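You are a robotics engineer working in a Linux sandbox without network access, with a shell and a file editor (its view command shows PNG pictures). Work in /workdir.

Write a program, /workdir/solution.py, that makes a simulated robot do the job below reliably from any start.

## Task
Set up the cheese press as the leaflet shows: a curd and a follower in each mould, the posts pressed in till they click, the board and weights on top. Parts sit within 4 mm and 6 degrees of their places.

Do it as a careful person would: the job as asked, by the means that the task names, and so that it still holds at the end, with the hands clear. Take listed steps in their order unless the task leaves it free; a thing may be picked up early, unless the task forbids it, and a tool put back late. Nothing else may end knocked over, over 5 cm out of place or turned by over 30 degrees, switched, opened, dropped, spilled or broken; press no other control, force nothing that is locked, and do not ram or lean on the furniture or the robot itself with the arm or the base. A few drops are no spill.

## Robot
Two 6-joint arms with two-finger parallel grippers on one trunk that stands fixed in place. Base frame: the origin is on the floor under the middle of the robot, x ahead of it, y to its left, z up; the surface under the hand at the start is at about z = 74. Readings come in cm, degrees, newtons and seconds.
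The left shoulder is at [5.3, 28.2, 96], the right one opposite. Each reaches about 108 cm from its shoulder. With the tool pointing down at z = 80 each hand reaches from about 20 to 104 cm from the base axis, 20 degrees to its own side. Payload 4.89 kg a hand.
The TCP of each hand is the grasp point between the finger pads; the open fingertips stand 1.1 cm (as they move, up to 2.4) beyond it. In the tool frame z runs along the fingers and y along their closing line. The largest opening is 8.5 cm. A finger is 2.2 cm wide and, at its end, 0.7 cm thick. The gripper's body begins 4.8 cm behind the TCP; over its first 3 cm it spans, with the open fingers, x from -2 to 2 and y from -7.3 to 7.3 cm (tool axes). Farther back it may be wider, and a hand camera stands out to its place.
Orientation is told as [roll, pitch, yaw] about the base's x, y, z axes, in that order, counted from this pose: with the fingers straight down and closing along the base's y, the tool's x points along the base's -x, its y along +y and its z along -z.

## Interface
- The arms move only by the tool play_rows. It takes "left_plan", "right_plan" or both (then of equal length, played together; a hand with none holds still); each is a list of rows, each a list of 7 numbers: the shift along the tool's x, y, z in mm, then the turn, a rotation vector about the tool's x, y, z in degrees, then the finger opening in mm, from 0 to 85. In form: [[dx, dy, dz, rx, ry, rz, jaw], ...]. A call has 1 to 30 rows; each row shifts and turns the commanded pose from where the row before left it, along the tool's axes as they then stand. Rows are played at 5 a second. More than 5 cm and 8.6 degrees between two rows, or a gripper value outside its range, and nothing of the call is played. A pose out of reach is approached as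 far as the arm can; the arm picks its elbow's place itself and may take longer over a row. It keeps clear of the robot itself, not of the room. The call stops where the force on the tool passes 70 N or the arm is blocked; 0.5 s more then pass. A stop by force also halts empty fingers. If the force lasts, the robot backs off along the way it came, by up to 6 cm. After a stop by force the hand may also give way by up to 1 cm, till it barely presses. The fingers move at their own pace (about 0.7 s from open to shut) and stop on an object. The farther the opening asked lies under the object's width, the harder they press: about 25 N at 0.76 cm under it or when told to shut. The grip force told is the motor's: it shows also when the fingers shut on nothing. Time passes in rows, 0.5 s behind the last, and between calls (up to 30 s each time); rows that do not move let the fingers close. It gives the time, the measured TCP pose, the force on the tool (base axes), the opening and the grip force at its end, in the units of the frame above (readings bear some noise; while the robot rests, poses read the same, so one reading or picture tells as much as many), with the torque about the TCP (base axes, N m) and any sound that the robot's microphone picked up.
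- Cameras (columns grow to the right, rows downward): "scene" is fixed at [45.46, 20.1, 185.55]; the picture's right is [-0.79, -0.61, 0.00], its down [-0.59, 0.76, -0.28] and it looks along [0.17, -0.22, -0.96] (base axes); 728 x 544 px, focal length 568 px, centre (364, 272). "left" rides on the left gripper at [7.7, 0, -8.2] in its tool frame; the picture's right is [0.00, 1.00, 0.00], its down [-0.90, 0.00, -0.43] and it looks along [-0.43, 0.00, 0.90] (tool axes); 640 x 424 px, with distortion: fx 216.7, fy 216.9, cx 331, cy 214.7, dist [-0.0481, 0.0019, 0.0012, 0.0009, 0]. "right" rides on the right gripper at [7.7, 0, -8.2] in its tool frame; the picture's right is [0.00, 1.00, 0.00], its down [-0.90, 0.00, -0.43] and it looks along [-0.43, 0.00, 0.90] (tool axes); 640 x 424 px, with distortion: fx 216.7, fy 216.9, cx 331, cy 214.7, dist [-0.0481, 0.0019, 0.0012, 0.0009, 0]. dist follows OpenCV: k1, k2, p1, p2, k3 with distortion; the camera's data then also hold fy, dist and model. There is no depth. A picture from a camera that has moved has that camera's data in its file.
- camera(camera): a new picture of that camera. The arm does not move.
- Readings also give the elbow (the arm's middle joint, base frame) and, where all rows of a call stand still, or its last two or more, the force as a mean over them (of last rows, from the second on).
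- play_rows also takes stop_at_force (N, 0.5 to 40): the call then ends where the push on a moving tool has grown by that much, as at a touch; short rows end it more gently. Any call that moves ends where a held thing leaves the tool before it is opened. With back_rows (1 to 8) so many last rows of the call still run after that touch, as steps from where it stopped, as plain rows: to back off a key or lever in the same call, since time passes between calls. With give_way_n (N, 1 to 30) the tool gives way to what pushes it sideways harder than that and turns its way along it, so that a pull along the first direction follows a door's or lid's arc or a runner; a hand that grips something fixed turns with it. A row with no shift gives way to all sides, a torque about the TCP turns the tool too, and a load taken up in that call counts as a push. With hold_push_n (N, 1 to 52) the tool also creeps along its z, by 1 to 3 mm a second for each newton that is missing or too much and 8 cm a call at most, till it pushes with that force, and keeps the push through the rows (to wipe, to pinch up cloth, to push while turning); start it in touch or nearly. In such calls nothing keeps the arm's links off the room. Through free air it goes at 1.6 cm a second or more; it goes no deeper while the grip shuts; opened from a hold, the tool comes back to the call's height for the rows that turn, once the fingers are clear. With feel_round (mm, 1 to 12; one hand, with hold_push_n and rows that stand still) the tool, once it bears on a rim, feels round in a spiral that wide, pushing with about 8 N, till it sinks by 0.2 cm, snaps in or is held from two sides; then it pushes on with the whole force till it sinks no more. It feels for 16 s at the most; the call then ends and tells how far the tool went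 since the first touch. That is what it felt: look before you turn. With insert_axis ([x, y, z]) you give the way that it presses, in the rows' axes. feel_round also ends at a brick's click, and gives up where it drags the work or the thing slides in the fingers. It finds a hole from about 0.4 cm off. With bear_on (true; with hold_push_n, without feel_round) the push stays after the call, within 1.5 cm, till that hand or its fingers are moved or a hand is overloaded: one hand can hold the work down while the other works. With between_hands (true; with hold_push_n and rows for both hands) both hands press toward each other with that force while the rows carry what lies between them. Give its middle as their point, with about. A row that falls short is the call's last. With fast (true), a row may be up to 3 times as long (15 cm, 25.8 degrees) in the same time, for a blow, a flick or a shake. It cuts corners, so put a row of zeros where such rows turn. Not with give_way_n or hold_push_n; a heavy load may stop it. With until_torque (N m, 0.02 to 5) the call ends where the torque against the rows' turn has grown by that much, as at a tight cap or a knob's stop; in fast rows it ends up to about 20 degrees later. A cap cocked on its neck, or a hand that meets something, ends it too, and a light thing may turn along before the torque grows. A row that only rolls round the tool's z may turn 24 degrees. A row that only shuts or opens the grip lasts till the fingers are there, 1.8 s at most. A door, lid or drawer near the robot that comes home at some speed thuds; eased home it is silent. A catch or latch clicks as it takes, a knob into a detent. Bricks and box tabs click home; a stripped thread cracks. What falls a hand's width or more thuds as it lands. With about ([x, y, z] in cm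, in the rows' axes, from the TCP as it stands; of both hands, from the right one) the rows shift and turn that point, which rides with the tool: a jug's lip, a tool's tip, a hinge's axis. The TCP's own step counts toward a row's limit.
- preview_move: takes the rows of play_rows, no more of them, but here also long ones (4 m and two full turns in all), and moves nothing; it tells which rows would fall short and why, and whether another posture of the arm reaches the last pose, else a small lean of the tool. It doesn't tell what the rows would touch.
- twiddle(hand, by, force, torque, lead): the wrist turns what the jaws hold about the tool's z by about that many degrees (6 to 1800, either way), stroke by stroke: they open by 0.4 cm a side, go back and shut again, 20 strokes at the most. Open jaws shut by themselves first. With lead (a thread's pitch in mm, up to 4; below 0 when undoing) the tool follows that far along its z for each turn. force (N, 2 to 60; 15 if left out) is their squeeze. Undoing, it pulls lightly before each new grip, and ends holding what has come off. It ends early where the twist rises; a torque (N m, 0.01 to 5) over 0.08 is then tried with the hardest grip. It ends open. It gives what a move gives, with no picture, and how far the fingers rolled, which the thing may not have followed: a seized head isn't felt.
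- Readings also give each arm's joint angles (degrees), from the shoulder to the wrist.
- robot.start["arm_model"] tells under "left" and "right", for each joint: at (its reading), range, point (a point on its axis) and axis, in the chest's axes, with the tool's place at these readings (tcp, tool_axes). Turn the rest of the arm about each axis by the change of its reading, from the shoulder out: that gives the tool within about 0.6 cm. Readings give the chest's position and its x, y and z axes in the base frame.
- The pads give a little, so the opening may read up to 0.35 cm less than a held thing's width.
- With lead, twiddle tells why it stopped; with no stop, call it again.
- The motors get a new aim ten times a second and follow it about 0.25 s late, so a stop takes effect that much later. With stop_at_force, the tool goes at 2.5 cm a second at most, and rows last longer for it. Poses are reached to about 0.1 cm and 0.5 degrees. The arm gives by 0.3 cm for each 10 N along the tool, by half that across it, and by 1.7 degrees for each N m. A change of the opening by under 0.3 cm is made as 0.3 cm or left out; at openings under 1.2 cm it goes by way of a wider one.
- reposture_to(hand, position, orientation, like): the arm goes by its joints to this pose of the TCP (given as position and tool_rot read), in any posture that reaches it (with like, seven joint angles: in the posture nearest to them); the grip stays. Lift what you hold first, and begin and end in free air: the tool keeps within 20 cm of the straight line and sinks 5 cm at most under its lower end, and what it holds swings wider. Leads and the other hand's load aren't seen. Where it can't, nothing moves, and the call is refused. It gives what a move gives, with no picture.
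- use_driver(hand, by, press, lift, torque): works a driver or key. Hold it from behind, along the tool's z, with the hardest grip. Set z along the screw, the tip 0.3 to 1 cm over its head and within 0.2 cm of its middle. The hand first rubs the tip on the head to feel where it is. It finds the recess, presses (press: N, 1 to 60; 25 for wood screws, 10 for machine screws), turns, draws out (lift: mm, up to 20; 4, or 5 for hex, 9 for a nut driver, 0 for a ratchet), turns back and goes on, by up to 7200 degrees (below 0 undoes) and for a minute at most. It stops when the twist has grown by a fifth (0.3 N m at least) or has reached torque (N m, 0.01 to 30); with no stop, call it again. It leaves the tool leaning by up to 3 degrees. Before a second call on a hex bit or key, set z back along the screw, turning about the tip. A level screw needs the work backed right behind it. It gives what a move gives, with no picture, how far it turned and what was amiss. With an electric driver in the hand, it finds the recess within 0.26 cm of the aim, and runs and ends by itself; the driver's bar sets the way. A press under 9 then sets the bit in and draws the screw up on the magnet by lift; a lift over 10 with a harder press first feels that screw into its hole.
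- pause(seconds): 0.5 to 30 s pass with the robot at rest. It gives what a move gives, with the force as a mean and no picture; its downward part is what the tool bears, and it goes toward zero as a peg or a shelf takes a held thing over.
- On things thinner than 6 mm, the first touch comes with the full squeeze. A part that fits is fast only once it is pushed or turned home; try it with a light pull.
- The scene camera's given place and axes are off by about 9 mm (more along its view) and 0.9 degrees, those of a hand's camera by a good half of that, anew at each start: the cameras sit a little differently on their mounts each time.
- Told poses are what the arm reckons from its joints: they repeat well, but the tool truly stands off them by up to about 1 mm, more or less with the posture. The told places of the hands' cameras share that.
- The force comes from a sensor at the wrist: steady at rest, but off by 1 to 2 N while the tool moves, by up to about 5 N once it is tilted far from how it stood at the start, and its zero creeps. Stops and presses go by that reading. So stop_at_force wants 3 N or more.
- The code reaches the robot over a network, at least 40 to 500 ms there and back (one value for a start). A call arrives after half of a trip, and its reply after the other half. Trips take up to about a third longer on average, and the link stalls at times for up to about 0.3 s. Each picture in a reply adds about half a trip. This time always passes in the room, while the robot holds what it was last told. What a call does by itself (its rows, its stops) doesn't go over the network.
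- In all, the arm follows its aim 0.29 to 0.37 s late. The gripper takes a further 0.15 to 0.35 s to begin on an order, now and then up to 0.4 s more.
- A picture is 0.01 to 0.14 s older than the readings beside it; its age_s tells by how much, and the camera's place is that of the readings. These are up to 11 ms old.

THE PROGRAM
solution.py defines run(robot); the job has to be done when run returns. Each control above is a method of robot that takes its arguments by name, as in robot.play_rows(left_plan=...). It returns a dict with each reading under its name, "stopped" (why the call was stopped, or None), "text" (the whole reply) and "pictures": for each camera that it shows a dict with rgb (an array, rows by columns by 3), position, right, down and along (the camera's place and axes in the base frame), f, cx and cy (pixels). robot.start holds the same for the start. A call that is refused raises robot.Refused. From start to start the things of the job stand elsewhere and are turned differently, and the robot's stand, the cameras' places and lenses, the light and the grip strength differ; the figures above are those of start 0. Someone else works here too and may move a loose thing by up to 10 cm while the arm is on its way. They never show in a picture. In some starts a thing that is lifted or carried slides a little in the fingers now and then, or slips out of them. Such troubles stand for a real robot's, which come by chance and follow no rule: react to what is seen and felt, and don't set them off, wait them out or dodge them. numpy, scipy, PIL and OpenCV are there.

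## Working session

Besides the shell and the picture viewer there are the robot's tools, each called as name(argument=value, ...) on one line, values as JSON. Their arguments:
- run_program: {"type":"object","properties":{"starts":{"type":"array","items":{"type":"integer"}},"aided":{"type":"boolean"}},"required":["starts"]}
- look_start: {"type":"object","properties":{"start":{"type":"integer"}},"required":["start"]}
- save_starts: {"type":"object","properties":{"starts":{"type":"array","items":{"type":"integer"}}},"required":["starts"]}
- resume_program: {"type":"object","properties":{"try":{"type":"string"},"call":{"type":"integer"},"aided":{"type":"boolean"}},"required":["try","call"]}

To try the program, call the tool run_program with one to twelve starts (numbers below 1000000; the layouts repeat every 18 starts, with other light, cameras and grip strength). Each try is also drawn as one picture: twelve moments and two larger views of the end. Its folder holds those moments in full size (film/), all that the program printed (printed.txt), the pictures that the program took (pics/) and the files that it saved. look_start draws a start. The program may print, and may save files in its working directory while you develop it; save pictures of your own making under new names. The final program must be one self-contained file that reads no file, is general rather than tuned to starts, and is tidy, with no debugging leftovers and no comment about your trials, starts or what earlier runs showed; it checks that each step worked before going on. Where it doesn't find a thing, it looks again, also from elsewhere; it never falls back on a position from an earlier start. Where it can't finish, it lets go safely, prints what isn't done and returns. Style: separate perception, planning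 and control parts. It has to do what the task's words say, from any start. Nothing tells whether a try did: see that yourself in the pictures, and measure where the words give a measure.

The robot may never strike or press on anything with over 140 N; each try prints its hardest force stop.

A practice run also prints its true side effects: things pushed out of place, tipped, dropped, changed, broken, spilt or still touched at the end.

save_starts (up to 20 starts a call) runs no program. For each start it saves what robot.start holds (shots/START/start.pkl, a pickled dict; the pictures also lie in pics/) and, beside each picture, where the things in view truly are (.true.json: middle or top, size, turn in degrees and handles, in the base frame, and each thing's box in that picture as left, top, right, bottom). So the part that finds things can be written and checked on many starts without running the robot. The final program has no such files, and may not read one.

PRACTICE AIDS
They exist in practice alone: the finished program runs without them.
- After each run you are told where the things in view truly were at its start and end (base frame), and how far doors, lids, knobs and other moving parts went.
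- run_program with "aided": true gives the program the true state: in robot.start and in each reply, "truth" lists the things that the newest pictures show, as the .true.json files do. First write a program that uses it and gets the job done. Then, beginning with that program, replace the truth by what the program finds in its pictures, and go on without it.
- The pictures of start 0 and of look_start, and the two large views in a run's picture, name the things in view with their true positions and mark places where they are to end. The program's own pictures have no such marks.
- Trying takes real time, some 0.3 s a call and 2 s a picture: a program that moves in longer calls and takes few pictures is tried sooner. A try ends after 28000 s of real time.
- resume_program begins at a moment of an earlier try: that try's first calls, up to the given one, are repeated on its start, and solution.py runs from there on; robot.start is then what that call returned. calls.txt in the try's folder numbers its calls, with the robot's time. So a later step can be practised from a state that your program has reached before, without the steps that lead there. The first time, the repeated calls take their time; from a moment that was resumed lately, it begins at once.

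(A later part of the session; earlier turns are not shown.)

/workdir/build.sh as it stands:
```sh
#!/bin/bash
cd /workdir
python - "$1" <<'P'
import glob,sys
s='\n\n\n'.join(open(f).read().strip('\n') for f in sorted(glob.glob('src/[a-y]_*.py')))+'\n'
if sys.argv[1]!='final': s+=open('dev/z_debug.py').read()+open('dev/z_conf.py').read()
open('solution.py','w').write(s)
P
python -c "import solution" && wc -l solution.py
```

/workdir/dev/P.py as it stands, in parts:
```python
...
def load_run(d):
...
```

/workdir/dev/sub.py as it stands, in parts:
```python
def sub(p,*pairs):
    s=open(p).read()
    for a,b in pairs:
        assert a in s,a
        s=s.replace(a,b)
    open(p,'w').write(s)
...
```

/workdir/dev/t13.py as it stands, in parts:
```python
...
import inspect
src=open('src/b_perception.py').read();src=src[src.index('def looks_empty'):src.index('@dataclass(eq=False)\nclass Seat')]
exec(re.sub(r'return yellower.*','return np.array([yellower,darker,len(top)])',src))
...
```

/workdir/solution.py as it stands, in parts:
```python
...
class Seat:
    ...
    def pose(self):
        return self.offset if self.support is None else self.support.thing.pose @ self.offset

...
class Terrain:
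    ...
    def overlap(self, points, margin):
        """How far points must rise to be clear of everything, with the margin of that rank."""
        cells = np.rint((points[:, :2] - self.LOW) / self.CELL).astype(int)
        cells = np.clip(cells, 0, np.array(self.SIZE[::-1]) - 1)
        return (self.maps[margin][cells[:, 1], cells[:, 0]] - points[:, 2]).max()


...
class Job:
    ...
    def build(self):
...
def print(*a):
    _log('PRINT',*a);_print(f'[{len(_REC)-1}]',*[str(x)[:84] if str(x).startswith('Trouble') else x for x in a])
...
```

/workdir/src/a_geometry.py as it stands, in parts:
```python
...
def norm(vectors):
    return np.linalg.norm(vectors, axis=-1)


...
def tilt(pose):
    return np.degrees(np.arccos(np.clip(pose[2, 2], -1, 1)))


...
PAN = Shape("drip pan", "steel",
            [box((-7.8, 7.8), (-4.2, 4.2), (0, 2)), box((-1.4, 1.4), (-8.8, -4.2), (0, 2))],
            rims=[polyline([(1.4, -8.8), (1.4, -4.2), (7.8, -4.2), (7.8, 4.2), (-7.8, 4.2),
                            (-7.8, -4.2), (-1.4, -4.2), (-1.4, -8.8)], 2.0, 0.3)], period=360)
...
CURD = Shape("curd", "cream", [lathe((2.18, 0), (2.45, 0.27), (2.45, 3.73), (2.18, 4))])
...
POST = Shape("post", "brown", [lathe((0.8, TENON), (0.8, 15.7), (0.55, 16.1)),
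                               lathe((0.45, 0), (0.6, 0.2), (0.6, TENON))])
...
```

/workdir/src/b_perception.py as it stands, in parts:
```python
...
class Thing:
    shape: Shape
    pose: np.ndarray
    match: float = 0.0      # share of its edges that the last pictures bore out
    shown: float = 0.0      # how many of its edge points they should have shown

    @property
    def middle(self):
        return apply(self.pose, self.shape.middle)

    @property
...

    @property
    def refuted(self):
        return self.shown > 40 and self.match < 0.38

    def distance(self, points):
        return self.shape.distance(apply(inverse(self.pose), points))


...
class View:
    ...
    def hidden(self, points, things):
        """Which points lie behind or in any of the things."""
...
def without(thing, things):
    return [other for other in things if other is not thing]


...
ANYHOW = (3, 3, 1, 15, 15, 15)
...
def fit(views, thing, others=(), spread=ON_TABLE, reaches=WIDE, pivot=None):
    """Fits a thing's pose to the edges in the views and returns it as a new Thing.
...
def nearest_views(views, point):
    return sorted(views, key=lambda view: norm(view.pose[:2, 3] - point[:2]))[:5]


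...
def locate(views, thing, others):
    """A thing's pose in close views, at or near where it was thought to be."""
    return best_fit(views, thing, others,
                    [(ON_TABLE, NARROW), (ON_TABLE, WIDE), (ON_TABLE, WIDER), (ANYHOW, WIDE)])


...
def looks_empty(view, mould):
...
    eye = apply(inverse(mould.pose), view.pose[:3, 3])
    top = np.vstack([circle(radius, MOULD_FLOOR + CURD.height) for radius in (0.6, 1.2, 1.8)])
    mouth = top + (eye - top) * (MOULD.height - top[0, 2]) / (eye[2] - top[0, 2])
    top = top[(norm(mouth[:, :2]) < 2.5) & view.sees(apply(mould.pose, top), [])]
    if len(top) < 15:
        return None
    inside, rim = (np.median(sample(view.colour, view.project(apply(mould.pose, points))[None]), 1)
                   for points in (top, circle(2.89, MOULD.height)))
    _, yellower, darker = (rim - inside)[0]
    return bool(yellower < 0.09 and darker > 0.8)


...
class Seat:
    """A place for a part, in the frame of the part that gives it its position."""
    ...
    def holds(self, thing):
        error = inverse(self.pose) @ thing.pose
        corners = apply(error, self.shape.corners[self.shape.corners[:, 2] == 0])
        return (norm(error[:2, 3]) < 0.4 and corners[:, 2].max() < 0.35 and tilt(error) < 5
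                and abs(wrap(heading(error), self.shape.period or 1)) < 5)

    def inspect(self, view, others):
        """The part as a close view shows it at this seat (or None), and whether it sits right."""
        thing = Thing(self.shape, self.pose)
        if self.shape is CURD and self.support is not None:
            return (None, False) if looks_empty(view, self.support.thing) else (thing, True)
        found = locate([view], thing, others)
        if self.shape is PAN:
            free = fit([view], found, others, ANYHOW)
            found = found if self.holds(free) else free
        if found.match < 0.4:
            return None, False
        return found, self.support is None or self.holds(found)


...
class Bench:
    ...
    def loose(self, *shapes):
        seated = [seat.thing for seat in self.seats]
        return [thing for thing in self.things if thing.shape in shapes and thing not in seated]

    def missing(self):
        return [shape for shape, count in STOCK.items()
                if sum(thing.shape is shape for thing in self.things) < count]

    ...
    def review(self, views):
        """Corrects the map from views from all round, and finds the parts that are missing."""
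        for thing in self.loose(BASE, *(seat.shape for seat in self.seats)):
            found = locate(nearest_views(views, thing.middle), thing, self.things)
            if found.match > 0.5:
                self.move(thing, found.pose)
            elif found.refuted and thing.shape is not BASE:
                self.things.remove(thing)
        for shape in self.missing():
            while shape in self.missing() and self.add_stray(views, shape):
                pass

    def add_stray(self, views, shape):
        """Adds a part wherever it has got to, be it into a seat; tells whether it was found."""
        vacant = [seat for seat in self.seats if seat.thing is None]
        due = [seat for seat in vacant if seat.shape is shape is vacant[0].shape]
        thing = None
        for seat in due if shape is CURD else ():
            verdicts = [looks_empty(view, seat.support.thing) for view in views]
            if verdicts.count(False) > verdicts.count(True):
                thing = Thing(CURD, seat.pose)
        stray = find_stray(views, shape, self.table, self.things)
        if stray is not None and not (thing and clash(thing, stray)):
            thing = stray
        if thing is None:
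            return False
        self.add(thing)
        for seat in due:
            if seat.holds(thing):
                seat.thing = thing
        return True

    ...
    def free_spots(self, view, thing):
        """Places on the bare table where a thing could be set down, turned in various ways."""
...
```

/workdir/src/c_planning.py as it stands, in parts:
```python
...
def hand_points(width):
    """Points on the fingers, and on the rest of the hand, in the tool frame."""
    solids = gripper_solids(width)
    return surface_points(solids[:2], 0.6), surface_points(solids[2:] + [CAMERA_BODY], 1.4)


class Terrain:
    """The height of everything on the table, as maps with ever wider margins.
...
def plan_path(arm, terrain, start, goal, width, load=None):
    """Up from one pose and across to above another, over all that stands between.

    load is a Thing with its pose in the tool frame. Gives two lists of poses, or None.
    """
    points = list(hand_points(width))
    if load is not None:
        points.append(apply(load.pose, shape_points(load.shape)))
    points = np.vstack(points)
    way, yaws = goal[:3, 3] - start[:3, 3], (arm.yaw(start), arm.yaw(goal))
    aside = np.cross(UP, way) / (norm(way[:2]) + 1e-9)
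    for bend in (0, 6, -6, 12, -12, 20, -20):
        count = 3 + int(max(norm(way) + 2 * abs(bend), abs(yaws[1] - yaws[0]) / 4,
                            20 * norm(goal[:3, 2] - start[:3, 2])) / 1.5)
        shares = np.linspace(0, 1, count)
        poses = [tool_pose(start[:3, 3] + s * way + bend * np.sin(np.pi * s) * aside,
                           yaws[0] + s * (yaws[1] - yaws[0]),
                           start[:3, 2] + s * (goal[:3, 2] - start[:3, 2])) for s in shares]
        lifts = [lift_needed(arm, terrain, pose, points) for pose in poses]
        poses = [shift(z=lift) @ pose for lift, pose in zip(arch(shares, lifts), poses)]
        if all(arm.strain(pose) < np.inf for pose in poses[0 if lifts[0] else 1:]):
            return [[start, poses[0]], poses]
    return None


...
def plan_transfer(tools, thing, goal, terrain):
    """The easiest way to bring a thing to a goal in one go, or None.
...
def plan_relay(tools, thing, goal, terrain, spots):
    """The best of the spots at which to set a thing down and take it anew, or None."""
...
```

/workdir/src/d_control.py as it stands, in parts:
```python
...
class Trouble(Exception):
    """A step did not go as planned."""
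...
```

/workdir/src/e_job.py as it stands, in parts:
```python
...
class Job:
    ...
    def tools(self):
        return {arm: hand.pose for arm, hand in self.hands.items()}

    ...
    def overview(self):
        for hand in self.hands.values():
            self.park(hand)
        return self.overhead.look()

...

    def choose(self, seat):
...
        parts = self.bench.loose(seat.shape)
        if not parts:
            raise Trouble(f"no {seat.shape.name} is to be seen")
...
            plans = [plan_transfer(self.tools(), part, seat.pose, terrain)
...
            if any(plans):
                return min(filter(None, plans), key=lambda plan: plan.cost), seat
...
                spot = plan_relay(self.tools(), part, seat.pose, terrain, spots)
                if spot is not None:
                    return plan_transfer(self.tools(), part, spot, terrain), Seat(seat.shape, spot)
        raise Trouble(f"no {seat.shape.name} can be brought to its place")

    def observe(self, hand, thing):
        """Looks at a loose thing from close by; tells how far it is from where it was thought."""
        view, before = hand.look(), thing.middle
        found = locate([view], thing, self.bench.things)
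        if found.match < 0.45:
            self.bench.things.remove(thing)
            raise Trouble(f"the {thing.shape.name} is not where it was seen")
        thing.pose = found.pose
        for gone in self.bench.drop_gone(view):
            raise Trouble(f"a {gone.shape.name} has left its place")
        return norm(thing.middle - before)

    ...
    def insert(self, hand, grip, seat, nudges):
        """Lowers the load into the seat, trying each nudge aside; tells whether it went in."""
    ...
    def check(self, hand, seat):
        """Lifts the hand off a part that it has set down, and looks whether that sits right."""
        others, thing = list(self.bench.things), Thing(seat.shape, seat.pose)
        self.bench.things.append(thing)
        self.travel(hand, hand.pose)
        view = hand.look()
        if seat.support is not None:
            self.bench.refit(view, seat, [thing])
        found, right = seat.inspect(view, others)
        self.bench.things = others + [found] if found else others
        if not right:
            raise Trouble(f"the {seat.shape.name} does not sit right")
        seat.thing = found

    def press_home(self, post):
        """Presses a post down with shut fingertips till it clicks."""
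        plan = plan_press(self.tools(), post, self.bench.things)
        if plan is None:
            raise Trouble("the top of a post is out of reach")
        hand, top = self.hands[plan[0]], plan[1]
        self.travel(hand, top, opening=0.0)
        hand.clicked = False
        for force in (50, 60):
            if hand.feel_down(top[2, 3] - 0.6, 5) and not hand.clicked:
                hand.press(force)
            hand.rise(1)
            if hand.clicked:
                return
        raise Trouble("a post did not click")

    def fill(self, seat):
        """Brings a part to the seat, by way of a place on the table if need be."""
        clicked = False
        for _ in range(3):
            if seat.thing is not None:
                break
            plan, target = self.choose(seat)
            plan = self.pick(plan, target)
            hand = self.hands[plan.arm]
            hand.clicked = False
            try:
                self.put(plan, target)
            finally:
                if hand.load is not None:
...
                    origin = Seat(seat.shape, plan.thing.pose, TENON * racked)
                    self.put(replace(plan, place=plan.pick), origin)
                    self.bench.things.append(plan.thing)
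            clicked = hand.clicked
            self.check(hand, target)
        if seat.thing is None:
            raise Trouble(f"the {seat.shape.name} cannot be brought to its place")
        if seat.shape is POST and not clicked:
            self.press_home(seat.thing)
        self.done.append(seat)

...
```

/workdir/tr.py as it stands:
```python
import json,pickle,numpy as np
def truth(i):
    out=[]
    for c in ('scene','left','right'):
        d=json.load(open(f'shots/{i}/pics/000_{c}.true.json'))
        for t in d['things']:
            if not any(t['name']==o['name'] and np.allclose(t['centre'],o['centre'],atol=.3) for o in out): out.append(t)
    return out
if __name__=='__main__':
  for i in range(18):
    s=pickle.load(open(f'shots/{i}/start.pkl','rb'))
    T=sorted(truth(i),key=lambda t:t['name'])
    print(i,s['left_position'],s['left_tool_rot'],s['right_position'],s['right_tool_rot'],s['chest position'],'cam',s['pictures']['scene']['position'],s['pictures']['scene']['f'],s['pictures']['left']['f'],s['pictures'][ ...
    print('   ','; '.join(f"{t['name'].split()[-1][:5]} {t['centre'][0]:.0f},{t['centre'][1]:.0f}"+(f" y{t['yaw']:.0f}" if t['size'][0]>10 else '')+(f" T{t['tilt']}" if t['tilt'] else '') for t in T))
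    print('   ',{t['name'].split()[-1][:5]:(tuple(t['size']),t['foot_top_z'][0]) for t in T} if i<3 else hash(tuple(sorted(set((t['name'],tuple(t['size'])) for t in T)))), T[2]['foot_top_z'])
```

```bash
cd /workdir && cat dev/sub.py && python - <<'P'
import sys; sys.path.insert(0,'dev')
from sub import *
s=open('src/e_job.py').read()
a=s.index('    def choose(self, seat):'); b=s.index('    def observe(self')
s=s[:a]+'''    def choose(self, seat):
        """A part for a seat, a fallen one first, and where it goes: there, or to a better place."""
        parts = self.bench.loose(seat.shape)
        if not parts:
            raise Trouble(f"no {seat.shape.name} is to be seen")
        for fallen in (True, False):
            terrains = {part: Terrain(without(part, self.bench.things))
                        for part in parts if part.fallen == fallen}
            plans = [plan_transfer(self.tools(), part, seat.pose, terrain)
                     for part, terrain in terrains.items()]
            if any(plans):
                return min(filter(None, plans), key=lambda plan: plan.cost), seat
            for part, terrain in terrains.items():
                spots = self.bench.free_spots(self.overview(), part)
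                spot = plan_relay(self.tools(), part, seat.pose, terrain, spots)
                if spot is not None:
                    return plan_transfer(self.tools(), part, spot, terrain), Seat(seat.shape, spot)
        raise Trouble(f"no {seat.shape.name} can be brought to its place")

'''+s[b:]
s=s.replace("racked = seat.shape is POST and tilt(plan.thing.pose) < 10","racked = seat.shape is POST and not plan.thing.fallen")
open('src/e_job.py','w').write(s)
s=open('src/b_perception.py').read()
s=s.replace('''    @property
    def refuted(self):''','''    @property
    def fallen(self):
        return tilt(self.pose) > 10

    @property
    def refuted(self):''')
s=s.replace('''"""Whether a mould is dark and colourless where a curd's top should be; None if that is hidden."""''','''"""Whether a mould is dark and colourless where a curd's top should be; None if hidden."""''')
open('src/b_perception.py','w').write(s)
P
echo "_SALT=1;_ALWAYS=[];_EXTRA=2;_POOL=['drip pan','mould','curd','follower','board','weight','post']" > dev/z_conf.py; ./build.sh; cat lq
```

```text
def sub(p,*pairs):
    s=open(p).read()
    for a,b in pairs:
        assert a in s,a
        s=s.replace(a,b)
    open(p,'w').write(s)
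def cut(p,a,b,new):
    s=open(p).read();i=s.index(a);j=s.index(b,i) if b else len(s);open(p,'w').write(s[:i]+new+s[j:])
2023 solution.py
#!/bin/bash
# compact log: lq RUN from to [exclude]
W=${W:-165} /workdir/lg $1 $2 $3 "refit\|< review\|search <\|follow_base\|park/\|look_at/\|${4:-XXXX}" | sed 's/ t [0-9.]* / /; s/locate_held < aim /held /; s/STOP force.*/STOP/; s/plan_transfer < //; s/locate < //; s/ dyaw.*shift/ shift/; s/ h-*[0-9.]* t/ t/'
```

run_program(starts=[1,14], aided=true)

```text
start 1: the program ran to its end; ended at 1014 s after 506 calls; force stops 1, the hardest at 70 N; side effects: none; picture: runs/011_start1/film.png
truly, at the start (base frame, cm): cheese press base middle [73.4, -2.4, 75.8], turned 84.0 degrees; drip pan middle [93.8, -23.3, 75.0], turned -174.0 degrees; cheese mould middle [53.8, -3.0, 77.3], turned -128.0 degrees; curd round middle [53.3, -11.8, 76.8], turned 84.0 degrees; follower middle [56.1, -33.6, 76.9], turned -43.0 degrees; cheese mould middle [70.1, -25.7, 77.3], turned -69.0 degrees; curd round middle [59.1, -46.3, 76.0], turned 154.0 degrees; follower middle [77.4, -37.0, 76.9], turned -143.0 degrees; pressing board middle [71.2, 34.1, 76.4], turned -94.0 degrees; iron weight middle [55.8, 47.5, 75.3], turned 37.0 degrees; iron weight middle [53.1, 30.2, 75.3], turned 40.0 degrees; iron weight middle [58.1, 11.4, 75.3], turned -79.0 degrees; press post middle [83.6, 44.0, 83.1], turned -88.0 degrees; press post middle [83.8, 39.0, 83.1], turned -88.0 degrees; press post middle [83.9, 34.0, 83.1], turned -88.0 degrees; press post middle [84.1, 29.0, 83.1], turned -88.0 degrees
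truly, at the end (base frame, cm): cheese press base middle [73.9, -5.3, 75.8], turned 87.0 degrees; drip pan middle [76.2, -5.4, 78.0], turned 87.0 degrees; cheese mould middle [74.1, -1.4, 80.7], turned -119.0 degrees; follower middle [73.7, -9.0, 84.7], turned -17.0 degrees; cheese mould middle [73.7, -9.0, 80.7], turned -25.0 degrees; follower middle [74.2, -1.4, 84.7], turned -112.0 degrees; pressing board middle [71.2, 34.1, 76.4], turned -94.0 degrees; iron weight middle [55.8, 47.5, 75.3], turned 37.0 degrees; iron weight middle [53.1, 30.2, 75.3], turned 40.0 degrees; iron weight middle [58.1, 11.4, 75.3], turned -79.0 degrees; press post middle [77.9, -15.4, 83.6], turned 18.0 degrees; press post middle [83.8, 39.0, 83.1], turned -88.0 degrees; press post middle [83.9, 34.0, 83.1], turned -88.0 degrees; press post middle [79.0, 4.2, 83.6], turned -46.0 degrees
{'weight': [None, None, 0.63], 'board': [0.66]}
[73] Trouble: the mould is not where it was seen.
[149] Trouble: a move was stopped in row 7 (right hand): the held thing left the tool; the
[226] Trouble: a move was stopped in row 5 (left hand): the held thing left the tool; the 
[306] Trouble: a move was stopped in row 22 (left hand): the held thing left the tool; the
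[352] Trouble: the post does not sit right.
[376] Trouble: a move was stopped in row 18 (right hand): the force on the tool passed its
[412] Trouble: the post has shifted in the fingers.
[444] Trouble: a post did not click.
[474] Trouble: a post did not click.
[504] Trouble: a post did not click.
[504] Stopped: a step failed too often.
[506] Not done: post, post, post, board, weight, weight, weight.
calls 507 pics 162 cpu 110 snaps 2

start 14: the program ran to its end; ended at 908 s after 481 calls; force stops 0; side effects: none; picture: runs/011_start14/film.png
truly, at the start (base frame, cm): cheese press base middle [90.9, -11.4, 75.8], turned -83.0 degrees; drip pan middle [103.2, -49.1, 75.0], turned 80.0 degrees; cheese mould middle [76.7, -8.0, 77.3], turned 107.0 degrees; curd round middle [79.4, -44.0, 76.0], turned -103.0 degrees; follower middle [91.5, -31.1, 76.9], turned 56.0 degrees; cheese mould middle [67.2, -50.2, 77.3], turned -103.0 degrees; curd round middle [68.6, -30.1, 76.8], turned 96.0 degrees; follower middle [89.8, -56.2, 76.9], turned 86.0 degrees; pressing board middle [78.2, 17.2, 76.4], turned -95.0 degrees; iron weight middle [65.4, 6.9, 75.3], turned 71.0 degrees; iron weight middle [64.0, -2.0, 75.3], turned -23.0 degrees; iron weight middle [66.6, -13.7, 75.3], turned -35.0 degrees; press post middle [90.5, 26.1, 83.1], turned -86.0 degrees; press post middle [90.9, 21.1, 83.1], turned -86.0 degrees; press post middle [91.2, 16.1, 83.1], turned -86.0 degrees; press post middle [91.6, 11.1, 83.1], turned -86.0 degrees
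truly, at the end (base frame, cm): cheese press base middle [90.8, -11.5, 75.8], turned -83.0 degrees; drip pan middle [88.5, -11.8, 78.0], turned -83.0 degrees; cheese mould middle [90.2, -7.8, 80.7], turned -42.0 degrees; follower middle [90.3, -7.8, 84.7], turned 80.0 degrees; pressing board middle [90.8, -11.6, 90.0], turned -83.0 degrees; iron weight middle [90.8, -11.6, 90.3], turned 91.0 degrees; iron weight middle [91.6, -17.6, 90.3], turned -20.0 degrees; iron weight middle [90.1, -5.7, 90.3], turned 18.0 degrees; press post middle [87.5, -21.8, 83.6], turned -74.0 degrees; press post middle [85.1, -2.3, 83.6], turned -97.0 degrees; press post middle [94.1, -1.2, 83.6], turned -111.0 degrees; press post middle [96.5, -20.7, 83.6], turned -135.0 degrees
{'curd': [0.45], 'follower': [None, 0.49]}
[121] Trouble: a move was TEST DROP row 7/17.
[212] Trouble: a move was TEST DROP row 12/25.
[418] Trouble: a move was stopped in row 8 (right hand): the held thing left the tool; the
[481] The cheese press is set up.
calls 482 pics 134 cpu 65 snaps 4
```

```bash
cd /workdir && cat lg; ./lq 011_start1 296 450
```

```text
#!/bin/bash
# lg RUN from to [grep -v pattern]
sed 's/  */ /g; s/\[ /[/g; s/ \]/]/g; s/stopped in row \([0-9]*\) ([a-z]* hand): the force on the tool changed.*asked[^h]*/force/; s/\/follow//; s/, /,/g' /workdir/runs/$1/log.txt | awk -F'[][]' -v a=$2 -v b=$3 '$2>=a && $2<=b' | grep -v "fit < locate\|${4:-XXXX}" | cut -c1-${W:-170}
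[296] l pick/travel 2 [78.92,6.82,96.43] [0.2,0.0,-15.4] F [-0.5,-0.7,-1.0] w 0.0 21.1 
[297] l pick/travel/open_to 2 [78.92,6.82,96.44] [0.2,0.0,-15.4] F [-0.8,-0.5,-0.5] w 3.39 0.0 
[298] l pick/travel 12 [83.3,44.03,96.12] [-0.1,-10.1,-35.2] F [-0.6,0.1,0.7] w 3.39 0.0 
[299] observe post m0.98 at [83.64 43.85 83.15] t0.0 ERR [0.04 -0.15 0.05] tilt 0
[299] pick left cost 1.1 lean 10 10 yaw -36 -35 grip 1.6
[300] l pick/travel 3 [83.41,44.09,96.14] [-0.1,-10.1,-35.7] F [-0.2,-0.2,-0.1] w 3.39 0.0 
[301] l fill/pick/feel_down 12 [83.41,44.06,90.58] [-0.1,-10.1,-35.7] F [0.0,0.4,0.1] w 3.39 0.0 
[302] observe post m0.94 at [83.61 43.84 83.15] t0.0 ERR [0.01 -0.16 0.05] tilt 0
[303] l adjust/move_to 2 [83.41,44.06,90.49] [-0.1,-10.1,-35.7] F [0.1,0.3,0.2] w 3.39 0.1 
[304] l pick/grasp/open_to 2 [83.41,44.06,90.5] [-0.1,-10.1,-35.7] F [0.1,0.4,0.1] w 1.59 25.2 
[305] l rise/move_to 7 [83.38,44.03,92.42] [-0.1,-10.1,-35.7] F [-0.3,1.0,-0.5] w 1.59 26.0 
[306] l put/travel 30 [78.99,7.01,109.53] [0.1,-10.0,-35.7] F [-0.3,-0.4,0.5] w 0.0 21.4 STOP stopped in row 22 (left hand): the held thing left the tool; th
[306] PRINT Trouble: a move was stopped in row 22 (left hand): the held thing left the tool; the commanded pose is now the measured one.
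[327] fit < best_of post m0.87 at [81.94 21.94 74.9] t90.0 ERR [0.04 0.04 0.1] tilt 90
[327] fit < best_of post m0.87 at [81.93 21.93 74.9] t90.0 ERR [0.03 0.03 0.1] tilt 90
[327] fit < best_of post m0.87 at [81.9 21.91 74.9] t90.1 ERR [-0. 0.01 0.1] tilt 90
[327] fit < best_of post m0.95 at [81.86 21.88 74.89] t90.0 ERR [-0.04 -0.02 0.09] tilt 90
[327] fit < best_of post m0.95 at [81.87 21.88 74.89] t90.0 ERR [-0.03 -0.02 0.09] tilt 90
[327] fit < best_of post m0.95 at [81.87 21.88 74.89] t90.1 ERR [-0.03 -0.02 0.09] tilt 90
[327] fit < best_of post m0.95 at [81.87 21.88 74.89] t90.0 ERR [-0.03 -0.02 0.09] tilt 90
[327] fit < best_of post m0.95 at [81.86 21.88 74.89] t90.1 ERR [-0.04 -0.02 0.09] tilt 90
[327] fit < best_of post m0.95 at [81.86 21.88 74.89] t90.0 ERR [-0.04 -0.02 0.09] tilt 90
[327] fit < best_of post m0.87 at [81.9 21.92 74.9] t90.1 ERR [0. 0.02 0.1] tilt 90
[327] fit < best_of post m0.86 at [81.9 21.92 74.91] t89.9 ERR [0. 0.02 0.11] tilt 90
[327] fit < best_of post m0.87 at [81.9 21.91 74.9] t89.9 ERR [0. 0.01 0.1] tilt 90
[327] right_way_round < find_stray post m0.94 at [81.85 21.89 74.91] t89.9 ERR [-0.05 -0.01 0.11] tilt 90
[327] find_stray < add_stray post m0.94 at [81.85 21.89 74.91] t89.9 ERR [-0.05 -0.01 0.11] tilt 90
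[333] right_way_round < study post m0.97 at [81.86 21.85 74.86] t90.1 ERR [-0.04 -0.05 0.06] tilt 90
[333] choose left cost 8.7 lean 30 60 yaw 34 25 grip 1.6
[334] l pick/travel/open_to 2 [85.22,16.98,83.71] [0.0,-0.1,-55.0] F [-0.3,0.4,0.2] w 3.39 0.0 
[335] l pick/travel 16 [81.94,21.97,82.99] [0.2,30.2,34.2] F [0.3,-1.2,-1.1] w 3.39 0.0 
[336] observe post m1.00 at [81.83 21.79 74.86] t90.1 ERR [-0.07 -0.11 0.06] tilt 90
[336] pick left cost 8.4 lean 30 60 yaw 34 25 grip 1.6
[337] l pick/travel 3 [81.96,21.86,84.12] [0.2,30.2,34.1] F [-1.5,-0.4,-1.2] w 3.39 0.0 
[338] l fill/pick/feel_down 15 [81.96,21.87,76.83] [0.2,30.2,34.1] F [0.1,-0.7,-1.5] w 3.39 0.0 
[339] observe post m0.98 at [81.85 21.82 74.86] t90.1 ERR [-0.05 -0.08 0.06] tilt 90
[340] l adjust/move_to 2 [81.96,21.87,76.83] [0.2,30.2,34.1] F [0.0,-0.6,-1.6] w 3.39 0.1 
[341] l pick/grasp/open_to 2 [81.95,21.87,76.83] [0.1,29.7,34.1] F [0.2,-0.6,-1.6] w 1.56 26.4 
[342] l rise/move_to 7 [81.94,21.89,78.81] [0.1,29.7,34.1] F [-0.2,-0.6,-2.2] w 1.56 25.4 
[343] l put/travel 25 [75.28,-13.37,89.8] [0.0,-60.3,24.8] F [1.1,1.0,2.2] w 1.56 25.6 
[344] held post m0.95 at [77.12 -12.57 89.79] t0.3 ERR [0.02 -0.07 0.09] tilt 0 shift [-0.04 -0.04 0.01] rot [0.06 -0.02 -0.]
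[345] l adjust/move_to 2 [75.19,-13.41,89.83] [0.0,-60.2,24.8] F [0.6,0.8,2.7] w 1.56 25.8 
[346] l insert/line_up/feel_down 9 [75.12,-13.41,85.61] [0.0,-60.2,24.8] F [0.6,1.1,2.8] w 1.56 26.0 
[347] held post m0.94 at [77.01 -12.64 85.6] t0.2 ERR [0.01 -0.04 -0.] tilt 0 shift [-0.02 0. 0.01] rot [-0.07 -0.04 0.]
[348] l adjust/move_to 2 [75.12,-13.41,85.62] [0.0,-60.2,24.8] F [0.6,1.1,2.7] w 1.56 25.9 
[349] l insert/sink_to/feel_down 8 [75.13,-13.45,83.74] [-0.1,-60.3,24.9] F [0.9,1.1,3.3] w 1.56 25.4 STOP
[350] l put/put/open_to 2 [75.13,-13.45,83.74] [-0.1,-60.3,24.8] F [0.6,1.4,2.6] w 2.97 0.0 
[351] l check/travel 6 [75.13,-13.43,96.16] [0.0,-60.2,24.8] F [1.2,1.6,2.5] w 2.97 0.2 
[352] inspect post m0.94 at [77.4 -12.47 83.55] t0.0 ERR [0.4 0.13 -0.15] tilt 0
[352] PRINT Trouble: the post does not sit right.
[353] l rise/move_to 6 [75.18,-13.52,101.22] [0.0,-60.2,24.8] F [1.1,0.8,2.0] w 2.97 0.0 
[373] choose left cost 5.1 lean 20 20 yaw 36 -20 grip 1.6
[373] choose left cost 5.2 lean 20 20 yaw -39 -35 grip 1.6
[373] choose right cost 0.1 lean 0 0 yaw 8 10 grip 1.6
[375] r pick/travel/open_to 2 [32.35,-63.16,106.05] [0.2,0.2,0.5] F [0.5,-0.5,0.2] w 3.45 0.1 
[376] r pick/travel 19 [75.78,-14.1,93.86] [0.0,0.7,7.5] F [-0.2,0.1,2.1] w 3.45 0.1 STOP stopped in row 18 (right hand): the force on the tool passed its li
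[376] PRINT Trouble: a move was stopped in row 18 (right hand): the force on the tool passed its limit at 70 N (the readings are from after the stop); the commanded 
[377] r rise/move_to 6 [75.73,-14.15,98.88] [0.0,0.7,7.5] F [0.7,-0.1,-0.2] w 3.45 0.1 
[397] choose left cost 5.3 lean 20 20 yaw 48 -20 grip 1.6
[397] choose left cost 5.0 lean 20 20 yaw -21 -20 grip 1.6
[397] choose right cost 0.1 lean 0 0 yaw 8 10 grip 1.6
[399] r pick/travel/open_to 2 [31.81,-62.76,105.96] [0.2,0.1,-0.1] F [0.2,0.2,0.1] w 3.36 0.1 
[400] r pick/travel 19 [77.05,-12.65,91.15] [-0.1,-0.1,7.5] F [0.1,-0.1,0.8] w 3.36 0.0 
[401] observe post m0.96 at [77.01 -12.56 83.55] t0.0 ERR [0.01 0.04 -0.05] tilt 0
[401] pick right cost 0.0 lean 0 0 yaw 10 10 grip 1.6
[402] r pick/travel 8 [76.97,-12.54,96.48] [-0.3,0.3,10.2] F [0.6,0.0,0.2] w 3.36 0.1 
[403] r fill/pick/feel_down 12 [76.98,-12.51,90.69] [-0.3,0.3,10.2] F [0.9,-0.4,1.2] w 3.36 0.1 
[404] observe post m0.98 at [77.06 -12.54 83.55] t0.0 ERR [0.06 0.06 -0.05] tilt 0
[405] r adjust/move_to 2 [76.99,-12.51,90.7] [-0.3,0.3,10.2] F [0.5,-0.3,1.1] w 3.36 0.2 
[406] r pick/grasp/open_to 2 [77.07,-12.55,90.71] [0.2,0.4,10.2] F [0.1,-1.0,0.7] w 1.59 25.6 
[407] r rise/move_to 7 [77.07,-12.57,92.62] [-0.4,0.0,10.1] F [0.2,1.0,-10.4] w 1.71 25.3 
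[408] r put/travel 6 [77.02,-12.68,96.82] [1.3,0.7,9.6] F [0.9,-0.9,-8.6] w 1.83 25.8 
[409] held post m0.12 at [76.92 -12.57 89.71] t1.1 ERR [-1.08 1.23 1.11] tilt 14 shift [0.05 -0. 0.] rot [0.01 0.1 0.]
[410] r rise/move_to 7 [76.95,-12.65,98.73] [1.6,0.9,9.7] F [-0.3,1.2,-10.2] w 1.68 26.0 
[411] r put/travel 4 [77.16,-12.6,96.69] [0.2,0.3,10.0] F [1.0,-2.2,-5.0] w 1.65 26.0 
[412] held post m0.06 at [77.1 -12.63 89.55] t0.1 ERR [-0.3 1.27 2.25] tilt 10 shift [0.03 0.01 0.] rot [-0.02 0.08 0.]
[412] PRINT Trouble: the post has shifted in the fingers.
[413] r insist/let_go/feel_down 30 [77.29,-12.7,96.2] [0.4,0.2,10.0] F [0.9,-3.6,-4.0] w 1.59 25.8 STOP
[414] r insist/let_go/open_to 2 [77.07,-12.55,96.18] [-0.6,-0.2,10.1] F [0.2,-0.3,0.3] w 3.09 0.0 
[415] r rise/move_to 6 [77.06,-12.58,101.13] [-0.6,-0.2,10.0] F [0.1,0.0,0.1] w 3.09 0.0 
[435] fit < best_of post m0.81 at [77.79 -15.29 82.63] t179.5 ERR [-0.11 0.11 -0.97] tilt 0
[435] fit < best_of post m0.80 at [77.79 -15.29 82.59] t179.5 ERR [-0.11 0.11 -1.01] tilt 0
[435] fit < best_of post m0.86 at [77.79 -15.29 83.68] t179.5 ERR [-0.11 0.11 0.08] tilt 0
[435] fit < best_of post m0.87 at [77.8 -15.29 83.79] t179.4 ERR [-0.1 0.11 0.19] tilt 0
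[435] fit < best_of post m0.80 at [77.79 -15.29 82.53] t179.5 ERR [-0.11 0.11 -1.07] tilt 0
[435] fit < best_of post m0.81 at [77.79 -15.29 82.57] t179.4 ERR [-0.11 0.11 -1.03] tilt 0
[435] fit < best_of post m0.81 at [77.8 -15.29 83.52] t179.5 ERR [-0.1 0.11 -0.08] tilt 0
[435] fit < best_of post m0.79 at [77.79 -15.29 82.63] t179.4 ERR [-0.11 0.11 -0.97] tilt 0
[435] fit < best_of post m0.81 at [77.79 -15.29 82.96] t179.5 ERR [-0.11 0.11 -0.64] tilt 0
[435] fit < best_of post m0.80 at [77.78 -15.29 82.59] t179.4 ERR [-0.12 0.11 -1.01] tilt 0
[435] fit < best_of post m0.80 at [77.79 -15.29 83.03] t179.5 ERR [-0.11 0.11 -0.57] tilt 0
[435] fit < best_of post m0.82 at [77.8 -15.29 83.36] t179.6 ERR [-0.1 0.11 -0.24] tilt 0
[435] right_way_round < find_stray post m0.93 at [77.84 -15.3 83.62] t0.3 ERR [-0.06 0.1 0.02] tilt 0
[435] find_stray < add_stray post m0.93 at [77.84 -15.3 83.62] t0.3 ERR [-0.06 0.1 0.02] tilt 0
[437] r press_home/travel/open_to 2 [31.96,-62.95,105.77] [0.4,0.0,0.2] F [0.2,-0.3,0.8] w 0.0 20.7 
[438] r press_home/travel 18 [77.93,-15.39,93.97] [-0.1,0.1,0.0] F [-1.2,-1.8,4.6] w 0.0 16.0 
[439] r fill/press_home/feel_down 2 [77.96,-15.37,93.97] [0.0,0.0,0.0] F [0.0,-0.2,0.6] w 0.0 20.9 STOP
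[440] r fill/press_home/press 16 [77.99,-15.4,94.0] [0.0,0.1,0.0] F [0.3,-0.4,0.4] w 0.0 20.8 
[441] r rise/move_to 4 [78.0,-15.4,94.99] [0.0,0.0,0.0] F [0.3,-0.4,0.4] w 0.0 20.9 
[442] r fill/press_home/feel_down 6 [77.97,-15.41,93.96] [0.0,0.1,0.0] F [0.6,-0.1,2.0] w 0.0 16.5 STOP
[443] r fill/press_home/press 16 [77.99,-15.41,93.96] [0.0,0.1,0.0] F [0.2,0.1,1.5] w 0.0 16.1 
[444] r rise/move_to 4 [77.98,-15.41,95.01] [0.0,0.0,0.0] F [0.7,-0.4,-0.1] w 0.0 21.1 
[444] PRINT Trouble: a post did not click.
[445] r rise/move_to 6 [77.97,-15.43,100.05] [0.0,0.1,0.0] F [0.4,0.1,-0.3] w 0.0 21.0 
```

View /workdir/runs/011_start1/film.png

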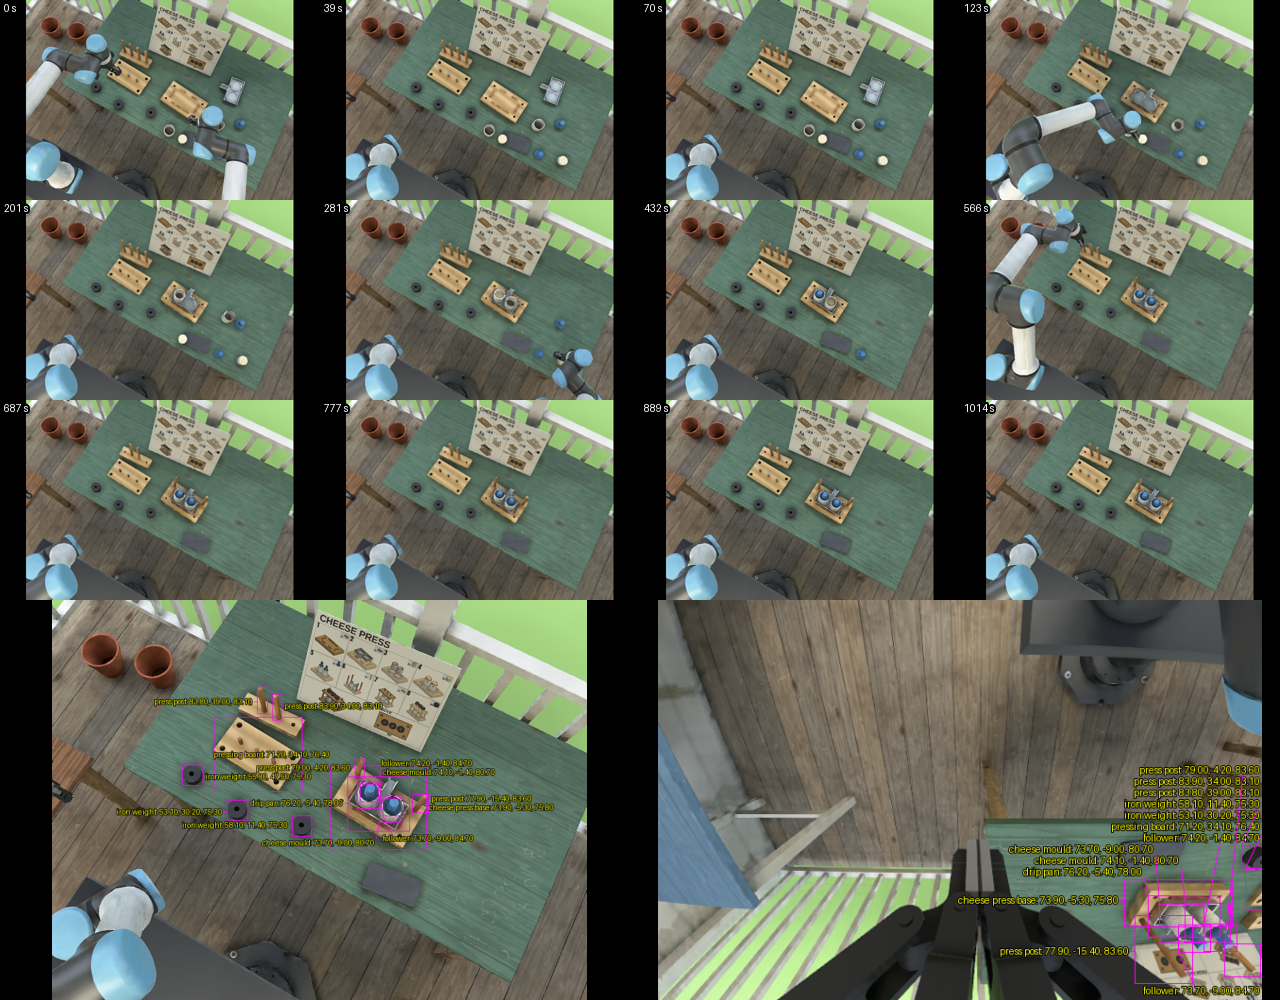

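```bash
cd /workdir && W=190 ./lg 011_start1 372 374 | grep -v "look_at"; W=190 ./lg 011_start1 397 398 | grep -v "look_at"; cat dev/replay.py; cat runs/011_start1/calls.txt | sed -n 374,380p | cut -c1-200
```

```text
[373] locate < review base m0.97 at [73.39 -2.47 75.8] h84.6 t0.0 ERR [-0.01 -0.07 0.] tilt 0 dyaw 0.6
[373] locate < review weight m0.96 at [58.04 11.34 75.35] h-2.5 t0.0 ERR [-0.06 -0.06 0.05] tilt 0
[373] locate < review weight m0.96 at [53.01 30.13 75.35] h0.1 t0.0 ERR [-0.09 -0.07 0.05] tilt 0
[373] locate < review board m0.96 at [71.19 34.04 76.4] h86.4 t0.0 ERR [-0.01 -0.06 0.] tilt 0 dyaw 0.4
[373] locate < review weight m0.95 at [55.75 47.39 75.35] h0.8 t0.0 ERR [-0.05 -0.11 0.05] tilt 0
[373] locate < review post m0.90 at [83.91 33.9 83.15] h96.2 t0.0 ERR [0.01 -0.1 0.05] tilt 0
[373] locate < review post m0.88 at [83.77 38.9 83.15] h96.2 t0.0 ERR [-0.03 -0.1 0.05] tilt 0
[373] locate < review post m0.89 at [76.92 -12.56 83.55] h82.9 t0.0 ERR [-0.08 0.04 -0.15] tilt 0
[373] plan_transfer < choose left cost 5.1 lean 20 20 yaw 36 -20 grip 1.6
[373] plan_transfer < choose left cost 5.2 lean 20 20 yaw -39 -35 grip 1.6
[373] plan_transfer < choose right cost 0.1 lean 0 0 yaw 8 10 grip 1.6
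[374] l park/travel 13 t 724.9 [31.99,62.98,105.86] [0.3,0.0,0.0] F [-0.1,-0.3,-0.2] w 8.52 0.0 
[397] locate < review base m0.97 at [73.39 -2.47 75.8] h84.6 t0.0 ERR [-0.01 -0.07 0.] tilt 0 dyaw 0.6
[397] locate < review weight m0.98 at [58.07 11.34 75.35] h-2.9 t0.0 ERR [-0.03 -0.06 0.05] tilt 0
[397] locate < review weight m0.97 at [53.03 30.13 75.35] h1.0 t0.0 ERR [-0.07 -0.07 0.05] tilt 0
[397] locate < review board m0.95 at [71.2 34.05 76.4] h86.4 t0.0 ERR [0. -0.05 0.] tilt 0 dyaw 0.4
[397] locate < review weight m0.94 at [55.74 47.39 75.35] h1.7 t0.0 ERR [-0.06 -0.11 0.05] tilt 0
[397] locate < review post m0.92 at [83.92 33.89 83.15] h92.9 t0.0 ERR [0.02 -0.11 0.05] tilt 0
[397] locate < review post m0.89 at [83.77 38.89 83.15] h99.5 t0.0 ERR [-0.03 -0.11 0.05] tilt 0
[397] locate < review post m0.89 at [76.94 -12.55 83.55] h82.8 t0.0 ERR [-0.06 0.05 -0.05] tilt 0
[397] plan_transfer < choose left cost 5.3 lean 20 20 yaw 48 -20 grip 1.6
[397] plan_transfer < choose left cost 5.0 lean 20 20 yaw -21 -20 grip 1.6
[397] plan_transfer < choose right cost 0.1 lean 0 0 yaw 8 10 grip 1.6
[398] l park/travel 13 t 775.0 [32.07,63.06,106.04] [-0.1,-0.1,0.0] F [0.1,0.4,-0.4] w 8.52 0.1 
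exec(open('dev/P.py').read())
import solution as S
rec=load_run(sys.argv[1])
class Over(BaseException):pass
class R:
    start=rec[0][2];Refused=KeyError;i=0
    def nxt(s,name,k):
        s.i+=1
        if s.i>=len(rec) or rec[s.i][0]!=name or set(k)!=set(rec[s.i][1]):raise Over
        return rec[s.i][2]
    def camera(s,**k):return s.nxt('camera',k)
    def play_rows(s,**k):return s.nxt('play_rows',k)
r=R()
try:S.run(r,save=False)
except Over:print('diverged at',r.i)
open('/tmp/replay.log','w').write('\n'.join(S._LOG))
374 724.9 s play_rows
375 726.8 s play_rows
376 731.0 s play_rows
377 732.9 s play_rows
378 737.3 s play_rows
379 737.5 s camera
380 739.4 s play_rows
```

```bash
cd /workdir && cat > dev/t22.py <<'P'
exec(open('dev/P.py').read())
import solution as S, pickle
rec=load_run(sys.argv[1]);stop=int(sys.argv[2])
class Over(BaseException):pass
class R:
    start=rec[0][2];Refused=KeyError;i=0
    def nxt(s,name,k):
        s.i+=1
        if s.i>=stop or rec[s.i][0]!=name or set(k)!=set(rec[s.i][1]):
            s.k=k;raise Over
        return rec[s.i][2]
    def camera(s,**k):return s.nxt('camera',k)
    def play_rows(s,**k):return s.nxt('play_rows',k)
r=R()
job=S.Job(r)
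try:job.build()
except Over:print('stopped at',r.i)
pickle.dump([(t.shape.name,t.pose) for t in job.bench.things],open('/tmp/things.pkl','wb'))
for t in job.bench.things:
    if t.shape is S.POST: print(t.pose, job.terrain().overlap(t.pose[None,:3,3],0))
print(np.array(list(r.k.values())[0]))
P
time python dev/t22.py 011_start1 376
```

```text
[-1] Trouble: the mould is not where it was seen.
[-1] Trouble: a move was stopped in row 7 (right hand): the held thing left the tool; the
[-1] Trouble: a move was stopped in row 5 (left hand): the held thing left the tool; the 
[-1] Trouble: a move was stopped in row 22 (left hand): the held thing left the tool; the
[-1] Trouble: the post does not sit right.
stopped at 376
[[-0.11 -0.99  0.   83.91]
 [ 0.99 -0.11 -0.   33.9 ]
 [ 0.    0.    1.   75.1 ]
 [ 0.    0.    0.    1.  ]] 16.10000552474763
[[-0.11 -0.99  0.   83.77]
 [ 0.99 -0.11 -0.   38.9 ]
 [ 0.    0.    1.   75.1 ]
 [ 0.    0.    0.    1.  ]] 16.10000215811374
[[ 0.1  -1.   -0.   78.88]
 [ 1.    0.1  -0.    6.86]
 [ 0.   -0.    1.   75.5 ]
 [ 0.    0.    0.    1.  ]] 16.100010256709908
[[  0.12  -0.99  -0.    76.92]
 [  0.99   0.12  -0.   -12.56]
 [  0.    -0.     1.    75.5 ]
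 [  0.     0.     0.     1.  ]] 16.100018719204243
[[ -6.95   7.98   1.83   0.    -0.1   -0.12  34.  ]
 [-21.8   24.18   5.51   0.01  -0.    -0.36  34.  ]
 [-29.27  32.05   7.35   0.01  -0.01  -0.47  34.  ]
 [-29.53  31.81   7.34   0.01  -0.01  -0.47  34.  ]
 [-29.79  31.57   7.34   0.01  -0.01  -0.47  34.  ]
 [-30.05  31.32   7.33   0.01  -0.01  -0.47  34.  ]
 [-30.31  31.07   7.33   0.01  -0.01  -0.47  34.  ]
 [-30.57  30.82   7.33   0.01  -0.01  -0.47  34.  ]
 [-30.82  30.57   7.32   0.01  -0.01  -0.47  34.  ]
 [-31.07  30.32   7.32   0.01  -0.01  -0.47  34.  ]
 [-31.32  30.06   7.32   0.01  -0.01  -0.47  34.  ]
 [-31.57  29.8    7.31   0.01  -0.01  -0.47  34.  ]
 [-31.81  29.54   7.31   0.01  -0.01  -0.47  34.  ]
 [-32.06  29.28   7.3    0.01  -0.01  -0.47  34.  ]
 [-32.3   29.01   7.3    0.01  -0.01  -0.47  34.  ]
 [-31.04  27.42  10.46   0.01  -0.    -0.45  34.  ]
 [-14.33  12.45  27.02   0.01  -0.    -0.21  34.  ]
 [ -4.79   4.13   9.     0.    -0.    -0.07  34.  ]
 [  0.     0.     0.     0.     0.     0.    34.  ]]
real	1m17.708s
user	1m18.963s
sys	0m1.822s
```

```bash
cd /workdir && python - <<'P'
import sys; sys.path.insert(0,'dev')
from sub import *
sub('src/c_planning.py',("    points = list(hand_points(width))\n","    points = [*hand_points(width), hand_points(0.0)[0]]\n"))
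sub('src/b_perception.py',
('''        return (norm(error[:2, 3]) < 0.4 and corners[:, 2].max() < 0.35 and tilt(error) < 5
''','''        play = 0.9 if self.shape is POST else 0.4       # an upright post that low is in its socket
        return (norm(error[:2, 3]) < play and corners[:, 2].max() < 0.35 and tilt(error) < 5
'''),
('''    def inspect(self, view, others):
        """The part as a close view shows it at this seat (or None), and whether it sits right."""
        thing = Thing(self.shape, self.pose)
        if self.shape is CURD and self.support is not None:
            return (None, False) if looks_empty(view, self.support.thing) else (thing, True)
        found = locate([view], thing, others)
        if self.shape is PAN:
            free = fit([view], found, others, ANYHOW)
''','''    def inspect(self, views, others):
        """The part as the views show it at this seat (or None), and whether it sits right."""
        thing = Thing(self.shape, self.pose)
        if self.shape is CURD and self.support is not None:
            return (None, False) if looks_empty(views[0], self.support.thing) else (thing, True)
        found = locate(views, thing, others)
        if self.shape is PAN or len(views) > 1:
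            free = fit(views, found, others, ANYHOW)
'''),
('''                self.things.remove(thing)
        for shape in self.missing():
            while''','''                self.things.remove(thing)
        for seat in self.due():
            for thing in self.loose(seat.shape):
                if norm(thing.pose[:3, 3] - seat.pose[:3, 3]) < 1.5:
                    found, right = seat.inspect(nearest_views(views, thing.middle),
                                                without(thing, self.things))
                    if right:
                        seat.thing, thing.pose = thing, found.pose
        for shape in self.missing():
            while'''),
('''        vacant = [seat for seat in self.seats if seat.thing is None]
        due = [seat for seat in vacant if seat.shape is shape is vacant[0].shape]
''','''        due = [seat for seat in self.due() if seat.shape is shape]
'''),
('''    def missing(self):
''','''    def due(self):
        """The vacant seats of the kind that is next."""
        vacant = [seat for seat in self.seats if seat.thing is None]
        return [seat for seat in vacant if seat.shape is vacant[0].shape]

    def missing(self):
'''))
sub('src/e_job.py',("seat.inspect(view, others)","seat.inspect([view], others)"),
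('''        hand.clicked = False
        for force in (50, 60):''','''        for force in (50, 60):'''),
('''        clicked = False
        for _ in range(3):''','''        for _ in range(3):'''),
('''            hand.clicked = False
            try:''','''            try:'''),
('''            clicked = hand.clicked
''',''),
('''        if seat.shape is POST and not clicked:
            self.press_home(seat.thing)
''','''        if seat.shape is POST and not any(hand.clicked for hand in self.hands.values()):
            self.press_home(seat.thing)
        for hand in self.hands.values():
            hand.clicked = False
'''))
P
./build.sh; cat dev/t3.py | head -40; grep -h -o "heard.*" runs/*/log.txt | sed 's/[0-9.]\+/N/g' | sort | uniq -c | sort -rn | head -20
```

```text
2033 solution.py
exec(open('dev/P.py').read())
from tr import truth
for i in map(int,sys.argv[1:]):
    s=pickle.load(open(f'shots/{i}/start.pkl','rb'));T=[tthing(t) for t in truth(i)]
    t0=time.time();v=View(s['pictures']['scene'],np.eye(4));tab=find_table(v);T.append(find_leaflet(v,tab))
    po=[t for t in T if t.shape is POST];c=np.mean([p.pose[:3,3] for p in po],0);T.append(Thing(RACK,shift(*c[:2],74)@turn(z=heading(po[0].pose))))
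    arms=[Arm(s,x) for x in('left','right')];tools={a:a.home for a in arms}
    B=[t for t in T if t.shape is BASE][0].pose;done=[];line=''
    socks=sorted(SOCKETS,key=lambda h:-norm(apply(B,[*h,0])-arms[0].shoulder))
    for sh,goals in ((PAN,[shift(z=3)]),(MOULD,[shift(x,0,3.4) for x in RINGS]),(CURD,[shift(x,0,3.8) for x in RINGS]),(FOLLOWER,[shift(x,0,7.8) for x in RINGS]),(POST,[shift(*h,1.5) for h in socks]),(BOARD,[shift(z=13.6)]),(WEIGHT,[shift(x,0,15) for x in PEGS])):
        line+=' '+sh.name[:4]
        for g in goals:
            ps=[p for p in (plan_transfer(tools,t,B@g,Terrain(without(t,T))) for t in T if t.shape is sh and t not in done) if p]
            if not ps: line+=' NONE';t=[t for t in T if t.shape is sh and t not in done][0]
            else: p=min(ps,key=lambda p:p.cost);t=p.thing;line+=f" {p.arm.side[0]}{180-tilt(p.place):.0f}{'s' if p.grip.cost else ''}/{p.cost:.0f}"
            t.pose=B@g;done.append(t)
            if sh is POST: a,tl=plan_press(tools,t,T);line+=f'({a.side[0]}{180-tilt(tl):.0f})'
    print(i,line,round(time.time()-t0))
     38 heard: snap
      4 heard: thud
      1 heard: thud, thud, thud
```

```bash
cd /workdir && python dev/t3.py 6 14 15 3 9 2>&1 | cut -c1-260
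```

```text
6  drip r10s/4 moul r10/1 r20/2 curd r10/1 r0/0 foll r10/1 r0/0 post l20/2(r0) l10/1(l0) l10/1(r0) l10/1(l0) boar l0/0 weig l0/0 l0/1 r0/1 9
14  drip NONE moul r10/1 r10/1 curd r10/1 r10/1 foll r10/1 r10/1 post r38/3(r20) r45/4(r0) l30/3(r30) l10/1(r10) boar r10/1 weig r10/1 r20/3 r10/3 13
15  drip r0s/5 moul r0/0 r20/2 curd r0/0 r20/2 foll r0/0 r20/2 post l30/3(l30) l20/2(l20) l10/1(r0) l10/1(l0) boar l0/1 weig l0/0 r0/0 l20/2 11
3  drip r0/2 moul r0/0 r0/0 curd r0/0 r0/0 foll r0/0 r0/0 post l10/1(r0) l0/1(r0) l0/1(l0) l0/0(l0) boar l0/0 weig l0/0 r0/1 l0/1 7
9  drip r0/1 moul l0/0 r0/0 curd r0/0 r0/0 foll r0/0 r0/0 post l0/1(r0) l0/1(l0) l0/1(r0) l0/0(l0) boar l0/0 weig r0/0 l0/1 l0/1 7
```

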